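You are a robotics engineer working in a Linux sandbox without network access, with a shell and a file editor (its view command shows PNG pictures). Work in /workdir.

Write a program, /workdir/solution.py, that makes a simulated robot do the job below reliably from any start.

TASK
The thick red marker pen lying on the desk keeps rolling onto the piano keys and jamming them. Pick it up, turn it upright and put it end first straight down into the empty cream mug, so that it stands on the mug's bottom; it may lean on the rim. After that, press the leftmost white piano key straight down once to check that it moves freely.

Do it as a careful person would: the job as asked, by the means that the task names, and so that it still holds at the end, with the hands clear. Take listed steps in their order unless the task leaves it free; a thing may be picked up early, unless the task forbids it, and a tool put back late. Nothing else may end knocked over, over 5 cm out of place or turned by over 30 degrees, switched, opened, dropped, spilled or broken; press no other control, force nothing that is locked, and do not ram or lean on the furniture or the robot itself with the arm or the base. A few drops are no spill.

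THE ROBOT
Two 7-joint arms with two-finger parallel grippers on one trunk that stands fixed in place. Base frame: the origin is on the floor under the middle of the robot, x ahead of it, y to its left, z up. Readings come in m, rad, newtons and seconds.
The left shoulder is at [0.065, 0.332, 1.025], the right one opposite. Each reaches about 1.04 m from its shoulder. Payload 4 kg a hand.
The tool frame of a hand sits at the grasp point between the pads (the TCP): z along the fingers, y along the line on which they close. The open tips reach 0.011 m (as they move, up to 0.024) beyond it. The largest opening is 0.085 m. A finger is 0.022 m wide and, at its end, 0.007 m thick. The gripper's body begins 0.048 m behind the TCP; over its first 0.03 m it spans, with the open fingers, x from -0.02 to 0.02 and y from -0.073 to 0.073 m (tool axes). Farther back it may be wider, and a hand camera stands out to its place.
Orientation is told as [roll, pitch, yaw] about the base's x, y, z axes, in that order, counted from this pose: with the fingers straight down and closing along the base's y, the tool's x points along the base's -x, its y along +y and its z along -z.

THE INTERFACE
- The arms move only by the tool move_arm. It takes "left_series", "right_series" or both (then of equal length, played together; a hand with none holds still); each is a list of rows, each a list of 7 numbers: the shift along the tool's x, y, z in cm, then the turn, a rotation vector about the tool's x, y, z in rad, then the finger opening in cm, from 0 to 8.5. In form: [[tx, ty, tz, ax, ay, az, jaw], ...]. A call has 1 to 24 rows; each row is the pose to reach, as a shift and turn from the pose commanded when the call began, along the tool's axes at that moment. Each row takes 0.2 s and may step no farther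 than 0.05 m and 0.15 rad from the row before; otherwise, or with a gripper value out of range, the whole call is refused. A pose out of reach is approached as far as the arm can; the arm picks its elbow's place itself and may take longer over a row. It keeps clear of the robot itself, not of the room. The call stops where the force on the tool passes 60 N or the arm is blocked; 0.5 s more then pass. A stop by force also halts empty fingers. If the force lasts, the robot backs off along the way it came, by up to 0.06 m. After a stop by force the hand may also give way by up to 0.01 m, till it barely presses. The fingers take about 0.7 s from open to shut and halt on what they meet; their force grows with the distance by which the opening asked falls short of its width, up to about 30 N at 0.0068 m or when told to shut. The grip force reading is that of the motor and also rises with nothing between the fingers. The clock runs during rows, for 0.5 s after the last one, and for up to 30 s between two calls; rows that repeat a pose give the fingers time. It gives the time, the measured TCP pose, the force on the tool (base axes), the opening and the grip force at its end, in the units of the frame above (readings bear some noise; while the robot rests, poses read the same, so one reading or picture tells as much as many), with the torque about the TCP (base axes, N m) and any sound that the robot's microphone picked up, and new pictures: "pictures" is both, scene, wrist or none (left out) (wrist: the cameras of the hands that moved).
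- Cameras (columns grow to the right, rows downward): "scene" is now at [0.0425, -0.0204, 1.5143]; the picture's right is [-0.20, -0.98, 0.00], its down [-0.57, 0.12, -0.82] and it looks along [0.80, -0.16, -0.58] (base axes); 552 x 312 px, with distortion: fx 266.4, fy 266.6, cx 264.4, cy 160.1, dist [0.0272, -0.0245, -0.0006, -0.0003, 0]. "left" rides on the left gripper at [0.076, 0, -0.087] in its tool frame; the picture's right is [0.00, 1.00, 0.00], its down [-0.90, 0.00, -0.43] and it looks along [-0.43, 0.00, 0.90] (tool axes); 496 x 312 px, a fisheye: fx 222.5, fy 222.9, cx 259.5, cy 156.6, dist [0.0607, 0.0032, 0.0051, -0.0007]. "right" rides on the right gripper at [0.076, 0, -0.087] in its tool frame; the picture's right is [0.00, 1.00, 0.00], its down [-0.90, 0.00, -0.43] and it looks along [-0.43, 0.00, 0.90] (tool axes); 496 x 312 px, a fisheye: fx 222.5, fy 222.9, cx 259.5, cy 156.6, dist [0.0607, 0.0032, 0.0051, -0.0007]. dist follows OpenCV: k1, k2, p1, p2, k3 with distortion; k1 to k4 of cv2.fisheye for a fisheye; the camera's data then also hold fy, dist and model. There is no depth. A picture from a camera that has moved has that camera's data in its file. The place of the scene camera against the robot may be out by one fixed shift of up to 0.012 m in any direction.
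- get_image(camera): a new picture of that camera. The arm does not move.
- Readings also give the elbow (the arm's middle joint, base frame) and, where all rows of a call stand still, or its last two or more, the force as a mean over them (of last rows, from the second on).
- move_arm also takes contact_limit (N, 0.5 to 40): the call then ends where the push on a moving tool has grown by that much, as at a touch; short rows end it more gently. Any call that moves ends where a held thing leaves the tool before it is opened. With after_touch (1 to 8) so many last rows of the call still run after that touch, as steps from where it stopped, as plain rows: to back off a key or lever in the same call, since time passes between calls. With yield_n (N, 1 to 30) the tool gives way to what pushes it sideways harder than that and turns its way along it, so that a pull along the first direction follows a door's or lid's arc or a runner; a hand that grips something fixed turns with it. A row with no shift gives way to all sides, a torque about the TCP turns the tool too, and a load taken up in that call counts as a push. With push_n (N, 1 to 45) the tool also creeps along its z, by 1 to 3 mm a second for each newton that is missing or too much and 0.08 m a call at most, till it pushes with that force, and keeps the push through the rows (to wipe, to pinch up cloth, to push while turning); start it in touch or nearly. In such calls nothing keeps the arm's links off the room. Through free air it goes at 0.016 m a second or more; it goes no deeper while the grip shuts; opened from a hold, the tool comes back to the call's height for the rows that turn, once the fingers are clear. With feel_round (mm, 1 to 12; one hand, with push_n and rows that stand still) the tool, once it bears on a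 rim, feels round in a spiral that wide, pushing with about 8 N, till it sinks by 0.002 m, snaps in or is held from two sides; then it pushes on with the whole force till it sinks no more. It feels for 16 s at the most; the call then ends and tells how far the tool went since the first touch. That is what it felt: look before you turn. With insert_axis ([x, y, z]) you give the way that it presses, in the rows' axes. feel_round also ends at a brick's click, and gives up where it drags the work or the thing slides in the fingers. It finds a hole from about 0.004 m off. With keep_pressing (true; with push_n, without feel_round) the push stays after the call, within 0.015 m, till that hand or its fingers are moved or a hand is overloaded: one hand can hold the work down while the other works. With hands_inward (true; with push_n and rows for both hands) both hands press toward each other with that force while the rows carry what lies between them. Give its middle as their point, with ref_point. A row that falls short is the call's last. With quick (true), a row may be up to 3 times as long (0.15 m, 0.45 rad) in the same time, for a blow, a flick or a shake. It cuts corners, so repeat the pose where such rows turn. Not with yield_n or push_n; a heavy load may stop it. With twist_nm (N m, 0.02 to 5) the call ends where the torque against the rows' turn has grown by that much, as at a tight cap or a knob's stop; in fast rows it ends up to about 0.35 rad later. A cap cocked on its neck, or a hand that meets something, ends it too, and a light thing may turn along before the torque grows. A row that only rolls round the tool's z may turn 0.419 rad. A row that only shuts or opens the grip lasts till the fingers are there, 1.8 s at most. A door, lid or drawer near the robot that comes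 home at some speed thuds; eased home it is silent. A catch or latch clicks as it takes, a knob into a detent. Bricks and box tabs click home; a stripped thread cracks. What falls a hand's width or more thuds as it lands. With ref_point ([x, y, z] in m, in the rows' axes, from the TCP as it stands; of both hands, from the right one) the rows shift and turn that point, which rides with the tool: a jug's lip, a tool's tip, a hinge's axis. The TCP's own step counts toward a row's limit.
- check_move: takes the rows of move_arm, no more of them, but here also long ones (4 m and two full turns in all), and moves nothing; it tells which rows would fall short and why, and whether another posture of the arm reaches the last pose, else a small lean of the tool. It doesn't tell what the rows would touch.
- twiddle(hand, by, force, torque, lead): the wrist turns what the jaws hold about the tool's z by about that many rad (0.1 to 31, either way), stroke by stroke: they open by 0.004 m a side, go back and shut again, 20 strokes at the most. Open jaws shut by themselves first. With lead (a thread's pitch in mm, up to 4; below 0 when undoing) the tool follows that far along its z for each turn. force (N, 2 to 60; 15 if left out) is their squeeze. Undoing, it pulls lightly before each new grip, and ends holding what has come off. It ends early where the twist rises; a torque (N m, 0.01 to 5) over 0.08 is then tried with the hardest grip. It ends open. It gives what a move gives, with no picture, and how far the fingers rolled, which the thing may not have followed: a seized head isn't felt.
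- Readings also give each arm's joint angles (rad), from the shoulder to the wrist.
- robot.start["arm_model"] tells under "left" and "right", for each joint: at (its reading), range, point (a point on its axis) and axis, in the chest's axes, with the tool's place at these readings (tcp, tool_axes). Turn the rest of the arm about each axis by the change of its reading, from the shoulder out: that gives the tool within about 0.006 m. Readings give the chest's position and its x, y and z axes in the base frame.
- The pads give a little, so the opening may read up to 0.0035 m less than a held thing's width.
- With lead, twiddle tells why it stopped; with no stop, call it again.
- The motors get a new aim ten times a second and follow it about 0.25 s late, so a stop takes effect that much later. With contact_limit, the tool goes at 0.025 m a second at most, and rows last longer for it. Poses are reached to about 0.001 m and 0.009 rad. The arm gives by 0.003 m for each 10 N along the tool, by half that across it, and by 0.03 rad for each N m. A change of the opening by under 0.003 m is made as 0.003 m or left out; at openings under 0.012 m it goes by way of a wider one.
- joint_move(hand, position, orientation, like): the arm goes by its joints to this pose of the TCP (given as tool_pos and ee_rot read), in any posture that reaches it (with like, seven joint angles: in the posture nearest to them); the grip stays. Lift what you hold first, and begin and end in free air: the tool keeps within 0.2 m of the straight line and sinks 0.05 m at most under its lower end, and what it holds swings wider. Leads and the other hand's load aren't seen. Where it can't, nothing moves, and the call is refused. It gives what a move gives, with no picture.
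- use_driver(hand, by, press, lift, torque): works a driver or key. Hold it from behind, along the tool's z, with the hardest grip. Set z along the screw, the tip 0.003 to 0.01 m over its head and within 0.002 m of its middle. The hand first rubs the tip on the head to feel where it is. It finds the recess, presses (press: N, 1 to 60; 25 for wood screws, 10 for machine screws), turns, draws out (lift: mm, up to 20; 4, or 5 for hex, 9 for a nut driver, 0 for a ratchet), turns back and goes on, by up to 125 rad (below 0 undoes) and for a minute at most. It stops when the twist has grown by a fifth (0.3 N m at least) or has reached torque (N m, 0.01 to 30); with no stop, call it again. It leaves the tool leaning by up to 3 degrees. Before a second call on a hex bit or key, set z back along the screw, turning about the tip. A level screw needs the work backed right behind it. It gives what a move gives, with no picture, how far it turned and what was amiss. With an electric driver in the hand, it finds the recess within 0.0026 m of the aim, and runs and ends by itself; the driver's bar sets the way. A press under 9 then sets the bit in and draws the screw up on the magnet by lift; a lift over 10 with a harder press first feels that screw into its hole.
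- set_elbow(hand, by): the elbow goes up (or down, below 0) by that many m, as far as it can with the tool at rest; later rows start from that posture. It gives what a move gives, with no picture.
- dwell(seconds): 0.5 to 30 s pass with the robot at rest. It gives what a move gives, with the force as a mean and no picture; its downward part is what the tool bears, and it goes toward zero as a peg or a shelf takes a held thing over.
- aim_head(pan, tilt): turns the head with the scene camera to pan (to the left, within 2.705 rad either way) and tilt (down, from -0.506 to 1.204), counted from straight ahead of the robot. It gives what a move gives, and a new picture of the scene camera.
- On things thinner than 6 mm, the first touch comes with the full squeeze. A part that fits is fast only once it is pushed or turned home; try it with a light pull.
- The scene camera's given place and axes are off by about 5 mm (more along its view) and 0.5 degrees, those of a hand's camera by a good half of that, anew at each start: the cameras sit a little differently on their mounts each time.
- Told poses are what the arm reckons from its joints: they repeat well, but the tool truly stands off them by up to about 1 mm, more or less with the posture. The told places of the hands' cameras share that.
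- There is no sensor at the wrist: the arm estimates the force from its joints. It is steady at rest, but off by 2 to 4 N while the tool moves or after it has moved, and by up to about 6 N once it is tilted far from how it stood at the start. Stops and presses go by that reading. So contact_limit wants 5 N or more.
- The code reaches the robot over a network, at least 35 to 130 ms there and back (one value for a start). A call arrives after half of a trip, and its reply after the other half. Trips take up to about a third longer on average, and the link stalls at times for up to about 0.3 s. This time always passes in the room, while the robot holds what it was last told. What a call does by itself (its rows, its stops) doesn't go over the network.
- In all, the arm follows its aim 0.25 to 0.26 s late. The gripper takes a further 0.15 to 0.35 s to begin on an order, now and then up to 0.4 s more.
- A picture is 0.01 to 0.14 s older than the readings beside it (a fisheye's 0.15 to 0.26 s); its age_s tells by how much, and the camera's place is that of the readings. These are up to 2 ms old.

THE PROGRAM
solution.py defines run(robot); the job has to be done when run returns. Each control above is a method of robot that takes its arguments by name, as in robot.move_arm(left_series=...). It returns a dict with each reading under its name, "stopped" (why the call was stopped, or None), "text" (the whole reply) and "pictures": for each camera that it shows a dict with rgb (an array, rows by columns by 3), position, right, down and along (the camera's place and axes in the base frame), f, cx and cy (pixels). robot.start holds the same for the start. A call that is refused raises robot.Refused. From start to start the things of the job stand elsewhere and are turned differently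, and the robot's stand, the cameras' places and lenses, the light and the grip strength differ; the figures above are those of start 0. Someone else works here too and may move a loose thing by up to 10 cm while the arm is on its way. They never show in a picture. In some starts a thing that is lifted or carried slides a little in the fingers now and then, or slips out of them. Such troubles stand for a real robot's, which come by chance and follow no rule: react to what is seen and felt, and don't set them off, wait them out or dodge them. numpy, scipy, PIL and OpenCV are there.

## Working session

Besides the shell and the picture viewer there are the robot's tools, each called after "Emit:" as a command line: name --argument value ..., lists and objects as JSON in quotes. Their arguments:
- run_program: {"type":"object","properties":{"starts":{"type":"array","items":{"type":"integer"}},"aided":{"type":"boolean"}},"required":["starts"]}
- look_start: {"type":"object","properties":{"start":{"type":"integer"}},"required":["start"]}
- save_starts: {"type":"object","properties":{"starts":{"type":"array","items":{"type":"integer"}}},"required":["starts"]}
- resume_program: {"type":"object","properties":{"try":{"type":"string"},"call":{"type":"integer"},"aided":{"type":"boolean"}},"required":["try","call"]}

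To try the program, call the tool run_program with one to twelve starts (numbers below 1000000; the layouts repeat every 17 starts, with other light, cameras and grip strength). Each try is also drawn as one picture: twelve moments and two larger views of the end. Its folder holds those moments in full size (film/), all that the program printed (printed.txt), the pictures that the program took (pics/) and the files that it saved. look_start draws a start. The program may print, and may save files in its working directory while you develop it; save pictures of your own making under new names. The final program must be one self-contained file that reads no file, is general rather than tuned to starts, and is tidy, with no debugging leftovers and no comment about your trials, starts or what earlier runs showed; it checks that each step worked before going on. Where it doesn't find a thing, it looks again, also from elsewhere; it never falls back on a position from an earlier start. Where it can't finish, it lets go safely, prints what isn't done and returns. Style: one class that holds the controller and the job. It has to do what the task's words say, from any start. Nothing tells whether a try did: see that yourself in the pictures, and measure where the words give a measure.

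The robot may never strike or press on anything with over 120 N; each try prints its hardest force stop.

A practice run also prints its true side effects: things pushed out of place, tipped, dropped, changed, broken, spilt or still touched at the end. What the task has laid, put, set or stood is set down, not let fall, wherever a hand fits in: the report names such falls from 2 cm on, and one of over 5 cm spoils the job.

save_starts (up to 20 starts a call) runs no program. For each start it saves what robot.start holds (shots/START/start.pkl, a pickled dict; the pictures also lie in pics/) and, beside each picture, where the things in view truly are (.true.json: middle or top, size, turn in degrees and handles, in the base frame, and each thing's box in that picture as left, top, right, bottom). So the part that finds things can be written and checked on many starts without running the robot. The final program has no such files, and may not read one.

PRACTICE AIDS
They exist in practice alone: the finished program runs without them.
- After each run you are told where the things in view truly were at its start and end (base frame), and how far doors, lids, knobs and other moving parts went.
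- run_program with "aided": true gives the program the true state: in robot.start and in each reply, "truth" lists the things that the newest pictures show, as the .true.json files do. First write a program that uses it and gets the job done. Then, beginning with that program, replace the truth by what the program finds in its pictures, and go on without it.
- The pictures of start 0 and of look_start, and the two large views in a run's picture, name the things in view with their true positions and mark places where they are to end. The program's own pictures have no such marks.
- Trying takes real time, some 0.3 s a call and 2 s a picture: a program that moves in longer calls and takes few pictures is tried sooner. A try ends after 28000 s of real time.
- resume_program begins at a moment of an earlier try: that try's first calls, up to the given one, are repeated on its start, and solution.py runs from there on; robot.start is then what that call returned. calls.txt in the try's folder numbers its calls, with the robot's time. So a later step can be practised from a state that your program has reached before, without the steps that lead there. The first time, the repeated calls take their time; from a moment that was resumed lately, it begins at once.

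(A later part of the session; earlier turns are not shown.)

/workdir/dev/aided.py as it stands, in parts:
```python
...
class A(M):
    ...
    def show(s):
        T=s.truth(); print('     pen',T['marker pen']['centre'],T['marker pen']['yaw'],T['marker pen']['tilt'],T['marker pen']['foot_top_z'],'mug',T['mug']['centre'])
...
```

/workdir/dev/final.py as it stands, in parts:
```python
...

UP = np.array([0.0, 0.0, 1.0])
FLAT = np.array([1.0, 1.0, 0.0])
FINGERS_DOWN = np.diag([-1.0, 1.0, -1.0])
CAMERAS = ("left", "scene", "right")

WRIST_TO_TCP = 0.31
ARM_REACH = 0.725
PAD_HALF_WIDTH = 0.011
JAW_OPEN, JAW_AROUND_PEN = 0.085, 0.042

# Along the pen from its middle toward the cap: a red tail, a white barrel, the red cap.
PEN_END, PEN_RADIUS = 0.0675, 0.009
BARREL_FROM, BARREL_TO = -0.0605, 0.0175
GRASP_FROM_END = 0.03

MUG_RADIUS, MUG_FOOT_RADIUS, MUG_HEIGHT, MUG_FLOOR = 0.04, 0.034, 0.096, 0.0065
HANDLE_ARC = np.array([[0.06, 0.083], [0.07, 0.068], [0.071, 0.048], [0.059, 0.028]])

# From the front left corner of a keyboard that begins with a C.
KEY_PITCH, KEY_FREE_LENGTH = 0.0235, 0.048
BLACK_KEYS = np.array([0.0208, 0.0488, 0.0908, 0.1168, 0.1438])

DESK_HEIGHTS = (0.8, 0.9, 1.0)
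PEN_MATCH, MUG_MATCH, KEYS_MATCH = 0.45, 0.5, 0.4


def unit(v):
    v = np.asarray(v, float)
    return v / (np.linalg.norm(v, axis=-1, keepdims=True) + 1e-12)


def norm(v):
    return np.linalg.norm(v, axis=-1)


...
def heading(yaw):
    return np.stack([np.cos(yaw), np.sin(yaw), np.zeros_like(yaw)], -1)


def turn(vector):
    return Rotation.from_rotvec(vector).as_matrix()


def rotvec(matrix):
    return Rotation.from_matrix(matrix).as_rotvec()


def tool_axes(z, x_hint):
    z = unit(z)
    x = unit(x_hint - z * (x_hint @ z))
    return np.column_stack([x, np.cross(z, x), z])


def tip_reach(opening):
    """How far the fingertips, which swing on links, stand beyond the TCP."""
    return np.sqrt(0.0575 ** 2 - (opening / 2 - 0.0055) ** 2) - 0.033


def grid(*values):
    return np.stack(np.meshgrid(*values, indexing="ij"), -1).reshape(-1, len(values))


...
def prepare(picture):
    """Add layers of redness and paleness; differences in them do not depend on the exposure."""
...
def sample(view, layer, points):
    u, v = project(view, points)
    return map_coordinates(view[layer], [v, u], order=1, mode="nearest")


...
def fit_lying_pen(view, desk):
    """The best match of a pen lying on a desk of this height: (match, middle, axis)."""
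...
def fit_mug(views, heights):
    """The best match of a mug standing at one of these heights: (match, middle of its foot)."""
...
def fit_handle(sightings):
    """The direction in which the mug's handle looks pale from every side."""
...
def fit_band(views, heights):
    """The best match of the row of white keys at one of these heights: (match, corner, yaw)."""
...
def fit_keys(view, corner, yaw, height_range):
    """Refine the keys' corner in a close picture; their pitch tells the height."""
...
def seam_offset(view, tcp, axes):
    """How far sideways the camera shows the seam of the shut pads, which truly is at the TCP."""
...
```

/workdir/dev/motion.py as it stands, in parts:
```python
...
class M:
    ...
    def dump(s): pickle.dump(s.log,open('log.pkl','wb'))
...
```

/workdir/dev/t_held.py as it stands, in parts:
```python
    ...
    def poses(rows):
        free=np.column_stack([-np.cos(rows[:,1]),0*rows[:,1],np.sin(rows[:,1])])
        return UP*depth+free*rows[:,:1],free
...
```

```bash
cd /workdir/dev; python - <<'E'
s=open('final.py').read()
a=s.index('UP = np.array'); b=s.index('def unit')
s=s[:a]+'''UP = np.array([0.0, 0.0, 1.0])
FLAT = np.array([1.0, 1.0, 0.0])
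FINGERS_DOWN = np.diag([-1.0, 1.0, -1.0])

WRIST_TO_TCP, SHOULDER_TO_WRIST = 0.31, 0.725
JOINT_MARGINS = np.array([[0.15, 0.15, 0.15, 0.35, 0.15, 0.1, 0.15],
                          [0.15, 0.15, 0.15, 0.1, 0.15, 0.1, 0.15]])
PAD_HALF_WIDTH, PAD_THICKNESS = 0.011, 0.007
JAW_OPEN, JAW_AROUND_PEN = 0.085, 0.042

# Along the pen from its middle toward the cap: a red tail, a white barrel, the red cap.
PEN_END, PEN_RADIUS = 0.0675, 0.0087
BARREL_FROM, BARREL_TO = -0.0605, 0.0175
GRASP_FROM_END = 0.03

MUG_RADIUS, MUG_FOOT_RADIUS, MUG_HEIGHT, MUG_FLOOR = 0.04, 0.031, 0.096, 0.0065
HANDLE_ARC = np.array([[0.06, 0.083], [0.07, 0.068], [0.071, 0.048], [0.059, 0.028]])
CARRY_GAP = 0.025

# From the front left corner of a keyboard that begins with a C.
KEY_PITCH, KEY_FREE_LENGTH = 0.0235, 0.048
BLACK_KEYS = np.array([0.0208, 0.0488, 0.0908, 0.1168, 0.1438])

# Each lookout: the left hand's place and bearing, the right hand's, and the head's pan.
LOOKOUTS = (((0.48, 0.33, 1.19), 0.0, (0.46, -0.27, 1.26), 1.0, 0.1),
            ((0.55, 0.20, 1.25), 0.1, (0.52, -0.18, 1.28), 0.9, 0.35),
            ((0.50, 0.38, 1.27), -0.4, (0.46, -0.22, 1.32), 0.5, -0.1))
DESK_HEIGHTS = np.arange(0.74, 1.07, 0.02)
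PEN_MATCH, MUG_MATCH, KEYS_MATCH = 0.45, 0.48, 0.6
TRIES = 12


'''+s[b:]
s+='''

def agreed(fits, least):
    """Of (match, place, ...) fits from several views, those that show the same place."""
    groups = [[other for other in fits if norm(other[1] - fit[1]) < 0.035] for fit in fits]
    best = max(groups, key=lambda group: sum(fit[0] for fit in group))
    return best if sum(fit[0] for fit in best) > least else []


def red_top_in_mug(views, mug):
    """Whether all views show something red at one place just above the mug's opening."""
    across = np.arange(-0.055, 0.056, 0.004)
    zone = grid(across, across, np.arange(MUG_HEIGHT + 0.012, 2 * PEN_END + 0.02, 0.004))
    zone = mug + zone[norm(zone[:, :2]) < 0.055]
    return np.min([sample(view, "red", zone) for view in views], 0).max() > 0.4


def hand_spheres(opening):
    """The fingers, gripper body, camera and wrist as rows of x, y, z, radius in tool axes."""
    tip, half = tip_reach(opening), opening / 2
    quarter = np.array([[0.008, half + 0.004, tip - 0.004, 0.004], [0.006, half + 0.007, tip - 0.022, 0.008],
                        [0.009, half + 0.024, tip - 0.051, 0.009], [0.009, 0.06, -0.075, 0.009],
                        [0.009, half / 2 + 0.043, tip / 2 - 0.061, 0.009]])
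    camera = [[0.08, 0, -0.097, 0.032], [0.06, 0.03, -0.155, 0.025], [0.06, -0.03, -0.155, 0.025]]
    wrist = grid([0], [0], np.arange(-0.095, -WRIST_TO_TCP, -0.04), [0.045])
    return np.vstack([quarter * [x, y, 1, 1] for x in (1, -1) for y in (1, -1)] + [camera, wrist])


def fingertip_drop(axes, opening):
    """How far the lowest corner of the fingertips lies below the TCP."""
    corners = grid([-PAD_HALF_WIDTH, PAD_HALF_WIDTH], np.array([-1, 1]) * (opening / 2 + PAD_THICKNESS),
                   [tip_reach(opening)])
    return -(corners @ axes[2]).min()


def grasp_pose(middle, free, tilt, roll):
    """The pose that takes a lying pen at the end opposite `free`, as deep as the desk allows."""
    axes = tool_axes(turn(free * roll) @ (free * np.sin(tilt) - UP * np.cos(tilt)), -free)
    above = fingertip_drop(axes, 2 * PEN_RADIUS) - PEN_RADIUS + 0.001
    return middle - free * (PEN_END - GRASP_FROM_END) + axes[:, 2] * above / axes[2, 2], axes


def pitched_axes(level, pitch):
    """Fingers along a level direction, but pitched down; the camera is on top."""
    return tool_axes(unit(level * FLAT) * np.cos(pitch) - UP * np.sin(pitch), UP)


class PenInMug:
    """The arms' controller and the job. A step that has not worked raises RuntimeError."""

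    def __init__(self, robot):
        self.robot = robot
        self.readings = dict(robot.start)
        self.jaws = {"left": JAW_OPEN, "right": JAW_OPEN}
        self.shoulder = self.chain("left", self.joints("left"))[2][1]
        self.desk = self.mug = self.handle = None
        self.grasp = None  # the pose in which the pen was taken from the desk
        self.pen_tip = self.pen_way = None  # the held pen's free end and its way, in tool axes

    # The arms

    def call(self, control, **arguments):
        try:
            reply = getattr(self.robot, control)(**arguments)
        except self.robot.Refused as refusal:
            raise RuntimeError(f"{control} was refused: {refusal}") from None
        self.readings.update(reply)
        return reply

    def pose(self, hand):
        axes = Rotation.from_euler("xyz", self.readings[hand + "_ee_rot"]).as_matrix() @ FINGERS_DOWN
        return np.array(self.readings[hand + "_tool_pos"]), axes

    def joints(self, hand):
        return np.array(self.readings[hand + "_joint angles"])

    def chain(self, hand, joints):
        """The TCP, the tool's axes and the joints' points and axes at these joint angles."""
        arm = self.robot.start["arm_model"][hand]
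        place, frame = np.array(self.robot.start["chest position"]), np.eye(3)
        points, axes = [], []
        turns = turn(unit(arm["axis"]) * (joints - arm["at"])[:, None])
        for point, axis, turned in zip(np.array(arm["point"]), unit(arm["axis"]), turns):
            points.append(place + frame @ point)
            axes.append(frame @ axis)
            place, frame = points[-1] - frame @ turned @ point, frame @ turned
        return place + frame @ arm["tcp"], frame @ np.array(arm["tool_axes"]).T, np.array(points), np.array(axes)

    def solve(self, hand, position, axes, seed=None):
        """Joint angles for a pose, with the elbow up and away from the limits, or None."""
        arm = self.robot.start["arm_model"][hand]
        low, high = np.array(arm["range"]).T + JOINT_MARGINS * [[1], [-1]]
        ease = np.array([0, 0, 0.02, 0, 0.004, 0, 0.002])

        def errors(joints):
            tcp, tool = self.chain(hand, joints)[:2]
            return np.concatenate([10 * (tcp - position), 3 * rotvec(tool @ axes.T), ease * joints])

        def slopes(joints):
            tcp, _, points, hinges = self.chain(hand, joints)
            return np.vstack([10 * np.cross(hinges, tcp - points).T, 3 * hinges.T, np.diag(ease)])

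        out = position - self.chain(hand, self.joints(hand))[2][1]
        bearing = np.arctan2(out[1], out[0]) * arm["axis"][0][2]
        seeds = [[bearing, 0.5, 0, 1.3, 0, 0.8, roll] for roll in (0, -2.3, 2.3)] if seed is None else [seed]
        fits = [least_squares(errors, np.clip(start, low + 1e-3, high - 1e-3), slopes, (low, high), max_nfev=40)
                for start in seeds]
        fits = [fit for fit in fits if norm(fit.fun[:6]) < 0.015 and abs(fit.x[2]) < 1.2]
        return min(fits, key=lambda fit: fit.cost).x if fits else None

    def in_reach(self, position, axes):
        """The left hand's pose, drawn level toward the shoulder if the arm is too short for it."""
        wrist = position - axes[:, 2] * WRIST_TO_TCP - self.shoulder
        excess = norm(wrist * FLAT) - np.sqrt(max(SHOULDER_TO_WRIST ** 2 - wrist[2] ** 2, 0))
        return position - unit(wrist * FLAT) * max(excess, 0), axes

    def move(self, hand, *poses, step=0.025, touch=None):
        """Go straight through poses. With `touch` (N), stop at a contact and tell if there was one."""
        path = [self.pose(hand)]
        for position, axes in poses:
            start, frame = path[-1]
            spin = rotvec(axes @ frame.T)
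            count = int(max(norm(position - start) / step, norm(spin) / 0.12)) + 1
            path += [(start + (position - start) * share, turn(spin * share) @ frame)
                     for share in np.arange(1, count + 1) / count]
        options = {"contact_limit": touch} if touch else {}
        for first in range(1, len(path), 24):
            start, frame = self.pose(hand)
            rows = [np.concatenate([100 * (position - start) @ frame, rotvec(frame.T @ axes),
                                    [100 * self.jaws[hand]]]).tolist() for position, axes in path[first:first + 24]]
            stopped = self.call("move_arm", **{hand + "_series": rows}, **options)["stopped"]
            if hand == "left" and self.jaws[hand] == 0 and not self.holds_pen():
                self.jaws[hand] = JAW_AROUND_PEN
                raise RuntimeError("the pen has left the fingers")
            if stopped and touch:
                return True
            if stopped:
                raise RuntimeError(stopped)
        if norm(self.pose(hand)[0] - path[-1][0]) > 0.012:
            raise RuntimeError(f"the {hand} hand fell short of its pose")
        return False

    def swing(self, hand, position, axes, seed=None):
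        """Go to a pose by the joints, through free air."""
        joints = self.solve(hand, position, axes, seed)
        if joints is None:
            raise RuntimeError(f"a pose is out of the {hand} hand's reach")
        orientation = Rotation.from_matrix(axes @ FINGERS_DOWN).as_euler("xyz")
        stopped = self.call("joint_move", hand=hand, position=position.tolist(),
                            orientation=orientation.tolist(), like=joints.tolist())["stopped"]
        if stopped:
            raise RuntimeError(stopped)

    def set_jaw(self, hand, opening):
        self.jaws[hand] = opening
        self.call("move_arm", **{hand + "_series": [[0, 0, 0, 0, 0, 0, 100 * opening]] * 2})

    def holds_pen(self):
        return self.jaws["left"] == 0 and self.readings["left_grip_width"] > PEN_RADIUS

    # Seeing

    def look(self, *cameras):
        return [prepare(self.call("get_image", camera=camera)["pictures"][camera]) for camera in cameras]

    def survey(self, lookout):
        """Look at the desk from three sides, with both hands out of the way."""
        left, left_bearing, right, right_bearing, pan = LOOKOUTS[lookout % len(LOOKOUTS)]
        for hand, place, bearing, pitch in (("left", left, left_bearing, 0.45), ("right", right, right_bearing, 0.15)):
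            if norm(self.pose(hand)[0] - place) > 0.01:
                self.swing(hand, np.array(place), pitched_axes(heading(bearing), pitch))
        self.call("aim_head", pan=pan, tilt=0.7)
        return self.look("left", "scene", "right")

    def find_mug(self, views):
        """Update the mug's place, and tell whether it was seen. The first sight tells the desk's height."""
        if self.desk is None:
            match, foot = fit_mug(views, DESK_HEIGHTS)
            if match < MUG_MATCH:
                return False
            self.desk = foot[2]
        fits = agreed([(*fit_mug([view], [self.desk]), view) for view in views], 1.25 * MUG_MATCH)
        if fits:
            weights = [(match / norm(foot - view["eye"])) ** 2 for match, foot, view in fits]
            foot = np.average([fit[1] for fit in fits], 0, weights)
            if len(views) == 3 or norm((foot - self.mug) * FLAT) > 0.012:
                self.mug, self.handle = foot, fit_handle([(view, foot) for _, foot, view in fits])
        return bool(fits)

    def find_pen(self, views):
        """The lying pen's middle and the way to its cap, or None."""
        fits = agreed([fit_lying_pen(view, self.desk) for view in views], 1.25 * PEN_MATCH)
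        return max(fits, key=lambda fit: fit[0])[1:] if fits else None

    def confirm_pen(self, middle, axis):
        """The pen as the left hand's camera shows it from close by, if it is still there."""
        match, seen, way = fit_lying_pen(*self.look("left"), self.desk)
        if match < PEN_MATCH or norm((seen - middle) * FLAT) > 0.03 or way @ axis < 0.97:
            raise RuntimeError("the pen does not lie where it was seen")
        return seen, way

    def pen_stands_in_mug(self):
        """Look at the mug's opening from two sides."""
        views = []
        for bearing in (-0.35, 0.35):
            level = turn(UP * bearing) @ unit((self.mug - self.shoulder) * FLAT)
            self.swing("left", self.mug + UP * 0.23 - level * 0.17, pitched_axes(level, 0.3))
            views += self.look("left")
        return red_top_in_mug(views, self.mug)

    # Planning

    def from_mug(self, position, axes, spheres):
        """Each sphere's level distance from the mug with its handle, and its height over the desk."""
        centres = position + spheres[:, :3] @ axes.T
        posts = self.mug + self.handle * np.array([[0], [0.045], [0.062]])
        aside = (norm((centres[:, None] - posts) * FLAT) - [MUG_RADIUS, 0.015, 0.015]).min(1)
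        return aside - spheres[:, 3], centres[:, 2] - spheres[:, 3] - self.desk

    def approach_room(self, position, axes):
        """The least gap between the open hand and the mug on the way to a grasp."""
        gaps = [self.from_mug(*self.in_reach(position - axes[:, 2] * back, axes), hand_spheres(JAW_AROUND_PEN))
                for back in (0, 0.03, 0.06, 0.09)]
        return min(np.maximum(aside, height - MUG_HEIGHT).min() for aside, height in gaps)

    def plan_grasp(self, middle, axis):
        """Choose the free end (1: the cap), the hand's tilt and roll, and the arm's posture.

        The tilt becomes the hand's pitch at the mug, where it keeps the fingers off the rim.
        The wrist should not lean out to the left, where the cameras see little.
        """
        leftward = np.cross(UP, unit((middle - self.shoulder) * FLAT))
        options = []
        for tilt in np.radians([5, 10, 15, 20, 25, 30, 38]):
            if self.solve("left", self.mug + UP * 0.24, pitched_axes(self.mug - self.shoulder, tilt)) is None:
                continue
            for end, roll in itertools.product((1, -1), np.radians([0, -8, 8, -16, 16, -26, 26])):
                position, axes = grasp_pose(middle, end * axis, tilt, roll)
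                room = self.approach_room(position, axes)
                stretch = norm(position + UP * CARRY_GAP - axes[:, 2] * WRIST_TO_TCP - self.shoulder)
                cost = (2 * abs(tilt - 0.33) + 6 * abs(roll) + 150 * max(0.03 - room, 0)
                        + 3 * max(-axes[:, 2] @ leftward, 0) + 20 * max(stretch - 0.66, 0))
                if room > 0.003 and stretch < SHOULDER_TO_WRIST:
                    options.append((cost, end, tilt, roll))
        for _, end, tilt, roll in sorted(options):
            joints = self.solve("left", *grasp_pose(middle, end * axis, tilt, roll))
            if joints is not None:
                return end, tilt, roll, joints
        raise RuntimeError("no grasp of the pen is in reach and clear of the mug")

    def standing_pose(self):
        """The pose in which the held pen stands upright in the middle of the mug's bottom."""
        axes = pitched_axes(self.mug - self.shoulder, np.arcsin(self.pen_way[2]))
        return self.mug * FLAT + UP * (self.desk + MUG_FLOOR) - axes @ self.pen_tip, axes

    def carry(self, position, axes, seed=None):
        """Bring the pen to a pose, low over the desk and over the mug where that is in the way.

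        The hand turns as its joints would take it, so that none of them meets a limit.
        """
        start, now = self.pose("left")[0], self.joints("left")
        joints = self.solve("left", position, axes, seed)
        if joints is None:
            raise RuntimeError("the pen cannot be brought there")
        pen = self.pen_tip - self.pen_way * np.linspace(PEN_RADIUS, 2 * PEN_END - PEN_RADIUS, 8)[:, None]
        spheres = np.vstack([hand_spheres(2 * PEN_RADIUS), np.insert(pen, 3, PEN_RADIUS, 1)])
        gap = max(CARRY_GAP, min(self.from_mug(*pose, spheres)[1].min()
                                 for pose in (self.pose("left"), (position, axes))))
        count = int(max(norm(position - start) / 0.008, np.abs(joints - now).sum() / 0.1)) + 2
        shares = np.linspace(0, 1, count)
        places = start + (position - start) * shares[:, None]
        frames = [self.chain("left", now + (joints - now) * share)[1] for share in shares]
        for place, frame in zip(places, frames):
            aside, height = self.from_mug(place, frame, spheres)
            place[2] += (np.where(aside < CARRY_GAP, max(MUG_HEIGHT + CARRY_GAP, gap), gap) - height).max()
        rows_apart = np.abs(np.subtract.outer(range(count), range(count)))
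        places[:, 2] = (places[:, 2] - 0.015 * rows_apart).max(1)
        self.move("left", *map(self.in_reach, places, frames), (position, axes), step=0.02)

    # The job

    def pick(self, middle, axis):
        """Close in on the pen, feel for the desk on both sides of it, and grip it."""
        end, tilt, roll, joints = self.plan_grasp(middle, axis)

        def before_grasp(back):
            position, axes = grasp_pose(middle, end * axis, tilt, roll)
            if self.approach_room(position, axes) < 0:
                raise RuntimeError("the mug is in the way of the grasp")
            return self.in_reach(position - axes[:, 2] * back, axes)

        position, axes = before_grasp(0.08)
        self.swing("left", *self.in_reach(position + UP * 0.08, axes), joints)
        self.jaws["left"] = JAW_AROUND_PEN
        for back in (0.08, 0.04):
            self.move("left", before_grasp(back))
            middle, axis = self.confirm_pen(middle, axis)
        self.move("left", before_grasp(0.03))
        if not self.move("left", before_grasp(-0.025), step=0.0013, touch=7):
            raise RuntimeError("the fingers did not find the desk")
        position, axes = self.pose("left")
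        felt = position[2] - fingertip_drop(axes, JAW_AROUND_PEN) + 0.0005
        self.move("left", (position - axes[:, 2] * 0.035, axes))
        if abs(felt - self.desk) > 0.02:
            raise RuntimeError("the fingers met something above the desk")
        guessed, self.desk = self.desk, felt
        try:
            middle, axis = self.confirm_pen(middle, axis)
        except RuntimeError:
            self.desk = guessed
            raise
        self.move("left", before_grasp(0.025))
        if self.move("left", before_grasp(0), step=0.004, touch=9):
            raise RuntimeError("the fingers met something on the way to the pen")
        self.set_jaw("left", 0)
        if not 1.4 * PEN_RADIUS < self.readings["left_grip_width"] < 2.8 * PEN_RADIUS:
            self.set_jaw("left", JAW_AROUND_PEN)
            raise RuntimeError("the fingers did not close on the pen")
        position, axes = self.pose("left")
        self.grasp = position, axes, self.joints("left")
        self.pen_way = np.array([-np.cos(tilt), 0, np.sin(tilt)])
        self.pen_tip = (middle + end * axis * PEN_END - position) @ axes * [1, 0, 1]

    def insert(self):
        """Turn the pen upright, lower it into the mug until it bears on the bottom, and let go."""
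        self.find_mug(self.look("scene", "right"))
        for _ in range(5):
            position, axes = self.standing_pose()
            hover = position + UP * (MUG_HEIGHT + CARRY_GAP), axes
            self.carry(*hover)
            if not self.find_mug(self.look("scene", "right")):
                raise RuntimeError("the mug is not seen under the pen")
            if norm(self.standing_pose()[0] - position) > 0.005:
                continue
            if self.lower(position, axes):
                return self.let_go()
            self.move("left", hover, step=0.01)
        raise RuntimeError("the pen does not go down into the mug")

    def lower(self, position, axes):
        """Lower the pen straight down, and tell whether its end has met the mug's bottom."""
        if self.move("left", (position + UP * 0.025, axes), step=0.004, touch=8):
            return False
        self.find_mug(self.look("scene", "right"))
        if norm(self.standing_pose()[0] - position) > MUG_RADIUS - 2 * PEN_RADIUS:
            return False
        return self.move("left", (position - UP * 0.02, axes), step=0.0015, touch=7)

    def let_go(self):
        """Take the push off the pen, open the fingers and draw them away from it."""
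        position, axes = self.pose("left")
        self.move("left", (position + UP * 0.001, axes))
        self.set_jaw("left", JAW_AROUND_PEN + 0.008)
        self.move("left", self.in_reach(position + UP * 0.055 - axes[:, 2] * 0.03, axes), step=0.01)

    def clear_away(self):
        """Lay a pen that is still held back where it was taken, and raise the hand over everything."""
        if self.holds_pen():
            position, axes, joints = self.grasp
            self.carry(position + UP * CARRY_GAP, axes, joints)
            self.move("left", (position - UP * 0.005, axes), step=0.0015, touch=7)
            self.let_go()
        position, axes = self.pose("left")
        if self.desk is not None and position[2] < self.desk + 0.2:
            rise = np.linspace(position, position * FLAT + UP * (self.desk + 0.21), 5)[1:]
            self.move("left", *(self.in_reach(place, axes) for place in rise))

    def stand_pen_in_mug(self):
        lookout = 0
        for _ in range(TRIES):
            try:
                self.clear_away()
                views = self.survey(lookout)
                lookout += 1
                if not self.find_mug(views):
                    raise RuntimeError("the mug is not seen")
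                pen = self.find_pen(views)
                if pen:
                    lookout = 0
                    self.pick(*pen)
                    self.insert()
                    self.clear_away()
                if self.pen_stands_in_mug():
                    return True
                print("The pen is not seen in the mug.")
            except RuntimeError as setback:
                print(f"Starting on the pen again: {setback}.")
        return False

    def aim_at_key(self, corner, yaw):
        """Bring the shut fingertips down to just over the leftmost key, by ever closer looks."""
        def over_key(height, right=KEY_PITCH / 2):
            axes = turn(UP * yaw) @ FINGERS_DOWN
            return corner + axes @ [-0.019, -right, -height - tip_reach(0)], axes

        self.set_jaw("right", 0)
        self.swing("right", *over_key(0.2))
        view, = self.look("right")
        match, corner, yaw = fit_band([view], [corner[2]])
        for height, right, height_range in ((0.2, KEY_PITCH / 2, 0.021), (0.1, 0.04, 0.009), (0.025, KEY_PITCH / 2, 0)):
            if match >= KEYS_MATCH:
                self.move("right", over_key(height, right), step=0.015)
                view, = self.look("right")
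                match, corner, yaw = fit_keys(view, corner, yaw, height_range)
        if match < KEYS_MATCH:
            raise RuntimeError("the keys are not seen from close by")
        aim = over_key(0.025, KEY_PITCH / 2 + seam_offset(view, *self.pose("right")))
        self.move("right", aim)
        return aim

    def press_key(self):
        """Press the leftmost white key straight down, once, and tell whether it sounded."""
        for lookout in range(len(LOOKOUTS)):
            try:
                match, corner, yaw = fit_band(self.survey(lookout)[:2], self.desk + np.arange(-0.12, 0.05, 0.02))
                if match < KEYS_MATCH:
                    raise RuntimeError("the keys are not seen")
                position, axes = self.aim_at_key(corner, yaw)
                self.readings["heard"] = None
                for force in (6, 9):
                    if not self.readings["heard"]:
                        self.move("right", (position - UP * 0.05, axes), step=0.0018, touch=force)
                return bool(self.readings["heard"])
            except RuntimeError as setback:
                print(f"Starting on the key again: {setback}.")
            finally:
                self.raise_right_hand()
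        return False

    def raise_right_hand(self):
        position, axes = self.pose("right")
        if position[2] < self.desk + 0.2:
            self.move("right", (position + UP * 0.03, axes), step=0.008)
            self.move("right", (position * FLAT + UP * (self.desk + 0.21), axes))

    def do(self):
        try:
            if not self.stand_pen_in_mug():
                print("Not done: the pen does not stand in the mug, so the key was not pressed.")
                self.clear_away()
            elif not self.press_key():
                print("Not done: the pen stands in the mug, but the leftmost key did not go down.")
            else:
                print("Done: the pen stands in the mug, and the leftmost key moves freely.")
        except RuntimeError as setback:
            print(f"Not done: the hands could not be drawn clear ({setback}).")


def run(robot):
    PenInMug(robot).do()
'''
open('final.py','w').write(s)
E
cat > wrap.py <<'E'
import sys,pickle,contextlib,inspect,traceback,numpy as np
import final
class Proxy:
    def __init__(s,robot,f):
        s.r=robot; s.start=robot.start; s.Refused=robot.Refused; s.log=[dict(robot.start,tag='start')]; s.f=f; s.state=dict(robot.start); s.T={}
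    def __getattr__(s,name):
        def call(**kw):
            fr=[x.function for x in inspect.stack(0)[1:8] if x.filename.endswith('final.py') and x.function not in('call','move','swing','look','<listcomp>','set_jaw')]
            tag=fr[0] if fr else ''
            r=getattr(s.r,name)(**kw); s.state.update({k:v for k,v in r.items() if k not in('pictures','text','truth')})
            s.log.append(dict(r,tag=tag,name=name,state=dict(s.state)))
            for t in r.get('truth') or []: s.T[t['name']]=t
            h=kw.get('hand') or ('right' if 'right_series' in kw else 'left'); i=len(s.log)-1
            if name=='get_image':
                p=s.T.get('marker pen'); print(i,tag,'pic',kw['camera'],(p['centre'],p['yaw'],p['tilt'],s.T['mug']['centre']) if p and 'mug' in s.T else '',file=s.f)
            else:
                ex=[l[:110] for l in r['text'].split('\n') if not l.startswith(('left_','right_','time','chest','head','stopped')) and 'joints allow' not in l]
                print(i,tag,name,h,len(kw.get(h+'_series',[])),f"t={r['time']} p={r[h+'_tool_pos']} F={r[h+'_wrist_force']} w={r[h+'_grip_width']} q={np.round(r[h+'_joint angles'],2).tolist()}",(r['stopped'] or '')[:80],ex or '',file=s.f)
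            return r
        return call
def spy(owner,name,f,show):
    g=getattr(owner,name)
    def h(*a,**k):
        r=g(*a,**k); print('      ',name,show(a,r),file=f); return r
    setattr(owner,name,h)
def rnd(r): return [np.round(x,4).tolist() if isinstance(x,(np.ndarray,float,np.floating)) else x for x in (r if isinstance(r,tuple) else [r])]
class Tee:
    def __init__(s,*fs): s.fs=fs
    def write(s,t):
        for f in s.fs: f.write(t)
    def flush(s): pass
def run(robot):
    with open('out.txt','w') as f, contextlib.redirect_stdout(Tee(f,sys.stdout)):
        p=Proxy(robot,f)
        for n in('fit_mug','fit_lying_pen','fit_band','fit_keys','seam_offset','red_top_in_mug','fit_held_pen'):
            if hasattr(final,n): spy(final,n,f,lambda a,r:rnd(r))
        spy(final.PenInMug,'plan_grasp',f,lambda a,r:rnd(r))
        spy(final.PenInMug,'pick',f,lambda a,r:rnd((a[0].desk,a[0].pen_tip,a[0].pen_way)))
        spy(final.PenInMug,'find_mug',f,lambda a,r:rnd((r,a[0].mug,a[0].handle)))
        try: final.run(p)
        except Exception: traceback.print_exc(file=f); raise
        finally: pickle.dump(p.log,open('log.pkl','wb'))
E
cat > ../solution.py <<'E'
import sys
sys.path.insert(0,'/workdir/dev')
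import wrap
def run(robot): wrap.run(robot)
E
cat > t_ik.py <<'E'
from lib import *
from final import *
np.set_printoptions(precision=2,suppress=True)
class R: start=start(0); Refused=ValueError
j=PenInMug(R)
for l,lb,r,rb,pan in LOOKOUTS:
    print(j.solve('left',np.array(l),pitched_axes(heading(lb),.45)),j.solve('right',np.array(r),pitched_axes(heading(rb),.15)))
for mug in([.78,.1,.93],[.78,.3,.93],[.99,.1,.93],[.99,.3,.93],[.68,.2,.93]):
    for b in(-.35,.35):
        level=turn(UP*b)@unit((mug-j.shoulder)*FLAT); print(mug,b,j.solve('left',mug+UP*.23-level*.17,pitched_axes(level,.3)))
E
python t_ik.py
```

```text
[ 0.   -0.39  0.01  2.25 -0.02  0.16  0.02] [-0.71  0.06 -0.    1.97 -1.38  1.62  2.04]
[ 0.63 -0.1  -0.01  1.86  1.1   0.74 -1.34] [-0.32 -0.02  0.    1.98 -1.56  1.2   1.93]
[-0.7  -0.17  0.01  1.85 -1.12  1.11  1.47] [-0.23 -0.43  0.02  2.13 -1.48  0.75  1.6 ]
[0.78, 0.1, 0.93] -0.35 [-0.16  0.24  0.    1.94  1.38 -0.8  -1.  ]
[0.78, 0.1, 0.93] 0.35 [ 0.77  0.24 -0.    1.95 -1.36 -0.78  0.99]
[0.78, 0.3, 0.93] -0.35 [-0.48  0.18  0.    2.03  1.4  -0.84 -0.98]
[0.78, 0.3, 0.93] 0.35 [ 0.55  0.17 -0.    2.04 -1.38 -0.82  0.97]
[0.99, 0.1, 0.93] -0.35 [-0.08  0.64 -0.03  1.29 -1.54  0.61  1.77]
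[0.99, 0.1, 0.93] 0.35 [ 0.52  0.64 -0.03  1.3  -1.56 -0.62  1.36]
[0.99, 0.3, 0.93] -0.35 [-0.27  0.58  0.02  1.4   1.52 -0.64 -1.29]
[0.99, 0.3, 0.93] 0.35 [ 0.38  0.58  0.07  1.41 -1.54 -0.6   1.28]
[0.68, 0.2, 0.93] -0.35 [-0.49  0.02 -0.    2.22 -1.65  0.98  2.18]
[0.68, 0.2, 0.93] 0.35 [ 0.88  0.01  0.    2.23  1.66  0.96 -2.18]
```

```bash
cd /workdir/dev; python - <<'E'
s=open('final.py').read()
def rep(a,b):
    global s
    assert s.count(a)==1,a
    s=s.replace(a,b)
a=s.index('# Each lookout'); b=s.index('DESK_HEIGHTS =')
s=s[:a]+'''# Each lookout: the left hand's place, the right hand's place and bearing, and the head's pan.
LOOKOUTS = (((0.48, 0.33, 1.19), (0.46, -0.27, 1.26), 1.0, 0.1),
            ((0.55, 0.20, 1.25), (0.52, -0.18, 1.28), 0.9, 0.35),
            ((0.52, 0.30, 1.30), (0.46, -0.22, 1.32), 0.5, -0.1))
'''+s[b:]
rep('''        left, left_bearing, right, right_bearing, pan = LOOKOUTS[lookout % len(LOOKOUTS)]
        for hand, place, bearing, pitch in (("left", left, left_bearing, 0.45), ("right", right, right_bearing, 0.15)):
            if norm(self.pose(hand)[0] - place) > 0.01:
                self.swing(hand, np.array(place), pitched_axes(heading(bearing), pitch))
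''','''        left, right, bearing, pan = LOOKOUTS[lookout % len(LOOKOUTS)]
        for hand, place, axes in (("left", left, pitched_axes(left - self.shoulder, 0.45)),
                                  ("right", right, pitched_axes(heading(bearing), 0.15))):
            if norm(self.pose(hand)[0] - place) > 0.01:
                self.swing(hand, np.array(place), axes)
''')
rep('''        views = []
        for bearing in (-0.35, 0.35):
            level = turn(UP * bearing) @ unit((self.mug - self.shoulder) * FLAT)
            self.swing("left", self.mug + UP * 0.23 - level * 0.17, pitched_axes(level, 0.3))
''','''        views, outward = [], unit((self.mug - self.shoulder) * FLAT)
        for aside in (-0.07, 0.06):
            place = self.mug + UP * 0.23 - outward * 0.17 + np.cross(UP, outward) * aside
            self.swing("left", place, pitched_axes(place - self.shoulder, 0.35))
''')
open('final.py','w').write(s)
E
```

```text
(no output)
```

Emit:
run_program --starts '[7,8]' --aided true

```text
start 7: the program ran to its end; ended at 175 s after 84 calls; force stops 0; side effects: none; picture: runs/006_start7/film.png
truly, at the start (base frame, m): marker pen middle [0.583, 0.23, 0.939], turned 13.0 degrees; mug middle [0.87, 0.198, 0.977], turned 12.0 degrees; bottom c piano key middle [0.474, -0.032, 0.869], turned to -0.0 degrees (shut 0.0, open 4.0); bottom d piano key middle [0.474, -0.057, 0.869], turned to -0.0 degrees (shut 0.0, open 4.0); bottom e piano key middle [0.474, -0.083, 0.869], turned to -0.0 degrees (shut 0.0, open 4.0); bottom f piano key middle [0.473, -0.102, 0.869], turned to -0.0 degrees (shut 0.0, open 4.0); bottom c sharp piano key middle [0.51, -0.043, 0.878], turned to -0.0 degrees (shut 0.0, open 4.0); bottom d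 sharp piano key middle [0.51, -0.071, 0.878], turned to -0.0 degrees (shut 0.0, open 4.0); bottom g piano key middle [0.472, -0.127, 0.869], turned to -0.0 degrees (shut 0.0, open 4.0); bottom f sharp piano key middle [0.51, -0.113, 0.878], turned to -0.0 degrees (shut 0.0, open 4.0); modulation wheel middle [0.498, 0.011, 0.874], turned to 0.0 degrees (shut 0.0, open 40.0); bottom a piano key middle [0.472, -0.152, 0.869], turned to -0.0 degrees (shut 0.0, open 4.0); bottom g sharp piano key middle [0.51, -0.139, 0.878], turned to -0.0 degrees (shut 0.0, open 4.0); pitch wheel middle [0.498, 0.046, 0.874], turned to 0.0 degrees (shut 0.0, open 40.0); bottom b piano key middle [0.473, -0.177, 0.869], turned to -0.0 degrees (shut 0.0, open 4.0); bottom a sharp piano key middle [0.51, -0.166, 0.878], turned to -0.0 degrees (shut 0.0, open 4.0)
truly, at the end (base frame, m): marker pen middle [0.898, 0.182, 0.995], turned -33.0 degrees; mug middle [0.86, 0.196, 0.977], turned 11.0 degrees; bottom c piano key middle [0.474, -0.032, 0.869], turned to -0.0 degrees (shut 0.0, open 4.0); bottom c sharp piano key middle [0.51, -0.043, 0.878], turned to -0.0 degrees (shut 0.0, open 4.0); bottom d piano key middle [0.474, -0.057, 0.869], turned to -0.0 degrees (shut 0.0, open 4.0); bottom d sharp piano key middle [0.51, -0.071, 0.878], turned to -0.0 degrees (shut 0.0, open 4.0); modulation wheel middle [0.498, 0.011, 0.874], turned to 0.0 degrees (shut 0.0, open 40.0); bottom e piano key middle [0.474, -0.083, 0.869], turned to -0.0 degrees (shut 0.0, open 4.0); bottom f piano key middle [0.473, -0.102, 0.869], turned to -0.0 degrees (shut 0.0, open 4.0); bottom f sharp piano key middle [0.51, -0.113, 0.878], turned to -0.0 degrees (shut 0.0, open 4.0); pitch wheel middle [0.498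, 0.046, 0.874], turned to 0.0 degrees (shut 0.0, open 40.0); bottom g piano key middle [0.473, -0.127, 0.869], turned to -0.0 degrees (shut 0.0, open 4.0); bottom g sharp piano key middle [0.51, -0.139, 0.878], turned to -0.0 degrees (shut 0.0, open 4.0); bottom a piano key middle [0.473, -0.152, 0.869], turned to -0.0 degrees (shut 0.0, open 4.0); bottom a sharp piano key middle [0.51, -0.166, 0.878], turned to -0.0 degrees (shut 0.0, open 4.0); bottom b piano key middle [0.473, -0.177, 0.869], turned to -0.0 degrees (shut 0.0, open 4.0)
truly, parts that move: bottom c piano key turns from 0 (shut) to 4 (open) degrees: -0 at the start, -0 to 3.7 on the way, -0 at the end; bottom d piano key turns from 0 (shut) to 4 (open) degrees: -0 at the start, -0 to -0 on the way, -0 at the end; bottom e piano key turns from 0 (shut) to 4 (open) degrees: -0 at the start, -0 to -0 on the way, -0 at the end; bottom f piano key turns from 0 (shut) to 4 (open) degrees: -0 at the start, -0 to -0 on the way, -0 at the end; bottom c sharp piano key turns from 0 (shut) to 4 (open) degrees: -0 at the start, -0 to -0 on the way, -0 at the end; bottom d sharp piano key turns from 0 (shut) to 4 (open) degrees: -0 at the start, -0 to -0 on the way, -0 at the end; bottom g piano key turns from 0 (shut) to 4 (open) degrees: -0 at the start, -0 to -0 on the way, -0 at the end; bottom f sharp piano key turns from 0 (shut) to 4 (open) degrees: -0 at the start, -0 to -0 on the way, -0 at the end
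Starting on the pen again: the pen does not lie where it was seen.
Done: the pen stands in the mug, and the leftmost key moves freely.

start 8: the program ran to its end; ended at 145 s after 72 calls; force stops 0; side effects: none; picture: runs/006_start8/film.png
truly, at the start (base frame, m): marker pen middle [0.591, 0.152, 0.939], turned 131.0 degrees; mug middle [0.847, 0.064, 0.977], turned 1.0 degrees; bottom c piano key middle [0.524, -0.082, 0.869], turned to -0.0 degrees (shut 0.0, open 4.0); bottom f piano key middle [0.523, -0.152, 0.869], turned to -0.0 degrees (shut 0.0, open 4.0); bottom g piano key middle [0.522, -0.177, 0.869], turned to -0.0 degrees (shut 0.0, open 4.0); bottom e piano key middle [0.524, -0.133, 0.869], turned to -0.0 degrees (shut 0.0, open 4.0); bottom a piano key middle [0.522, -0.202, 0.869], turned to -0.0 degrees (shut 0.0, open 4.0); bottom d piano key middle [0.524, -0.107, 0.869], turned to -0.0 degrees (shut 0.0, open 4.0); bottom b piano key middle [0.523, -0.227, 0.869], turned to -0.0 degrees (shut 0.0, open 4.0); bottom f sharp piano key middle [0.56, -0.163, 0.878], turned to -0.0 degrees (shut 0.0, open 4.0); low c piano key middle [0.524, -0.246, 0.869], turned to -0.0 degrees (shut 0.0, open 4.0); bottom d sharp piano key middle [0.56, -0.121, 0.878], turned to -0.0 degrees (shut 0.0, open 4.0); bottom g sharp piano key middle [0.56, -0.189, 0.878], turned to -0.0 degrees (shut 0.0, open 4.0); bottom c sharp piano key middle [0.56, -0.093, 0.878], turned to -0.0 degrees (shut 0.0, open 4.0); bottom a sharp piano key middle [0.56, -0.216, 0.878], turned to -0.0 degrees (shut 0.0, open 4.0); low d piano key middle [0.524, -0.271, 0.869], turned to -0.0 degrees (shut 0.0, open 4.0)
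truly, at the end (base frame, m): marker pen middle [0.823, 0.061, 1.004], turned -15.0 degrees; mug middle [0.847, 0.064, 0.977], turned 1.0 degrees; bottom c piano key middle [0.524, -0.082, 0.869], turned to -0.0 degrees (shut 0.0, open 4.0); bottom c sharp piano key middle [0.56, -0.093, 0.878], turned to -0.0 degrees (shut 0.0, open 4.0); bottom d piano key middle [0.524, -0.107, 0.869], turned to -0.0 degrees (shut 0.0, open 4.0); bottom d sharp piano key middle [0.56, -0.121, 0.878], turned to -0.0 degrees (shut 0.0, open 4.0); modulation wheel middle [0.548, -0.039, 0.874], turned to 0.0 degrees (shut 0.0, open 40.0); bottom e piano key middle [0.524, -0.133, 0.869], turned to -0.0 degrees (shut 0.0, open 4.0); bottom f piano key middle [0.523, -0.152, 0.869], turned to -0.0 degrees (shut 0.0, open 4.0); pitch wheel middle [0.548, -0.004, 0.874], turned to 0.0 degrees (shut 0.0, open 40.0); bottom f sharp piano key middle [0.56, -0.163, 0.878], turned to -0.0 degrees (shut 0.0, open 4.0); bottom g piano key middle [0.522, -0.177, 0.869], turned to -0.0 degrees (shut 0.0, open 4.0); bottom g sharp piano key middle [0.56, -0.189, 0.878], turned to -0.0 degrees (shut 0.0, open 4.0); bottom a piano key middle [0.522, -0.202, 0.869], turned to -0.0 degrees (shut 0.0, open 4.0); bottom a sharp piano key middle [0.56, -0.216, 0.878], turned to -0.0 degrees (shut 0.0, open 4.0); bottom b piano key middle [0.523, -0.227, 0.869], turned to -0.0 degrees (shut 0.0, open 4.0)
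truly, parts that move: bottom c piano key turns from 0 (shut) to 4 (open) degrees: -0 at the start, -0 to 3.7 on the way, -0 at the end; bottom f piano key turns from 0 (shut) to 4 (open) degrees: -0 at the start, -0 to -0 on the way, -0 at the end; bottom g piano key turns from 0 (shut) to 4 (open) degrees: -0 at the start, -0 to -0 on the way, -0 at the end; bottom e piano key turns from 0 (shut) to 4 (open) degrees: -0 at the start, -0 to -0 on the way, -0 at the end; bottom a piano key turns from 0 (shut) to 4 (open) degrees: -0 at the start, -0 to -0 on the way, -0 at the end; bottom d piano key turns from 0 (shut) to 4 (open) degrees: -0 at the start, -0 to -0 on the way, -0 at the end; bottom b piano key turns from 0 (shut) to 4 (open) degrees: -0 at the start, -0 to -0 on the way, -0 at the end; bottom f sharp piano key turns from 0 (shut) to 4 (open) degrees: -0 at the start, -0 to -0 on the way, -0 at the end
Starting on the pen again: the pen does not lie where it was seen.
Done: the pen stands in the mug, and the leftmost key moves freely.
```

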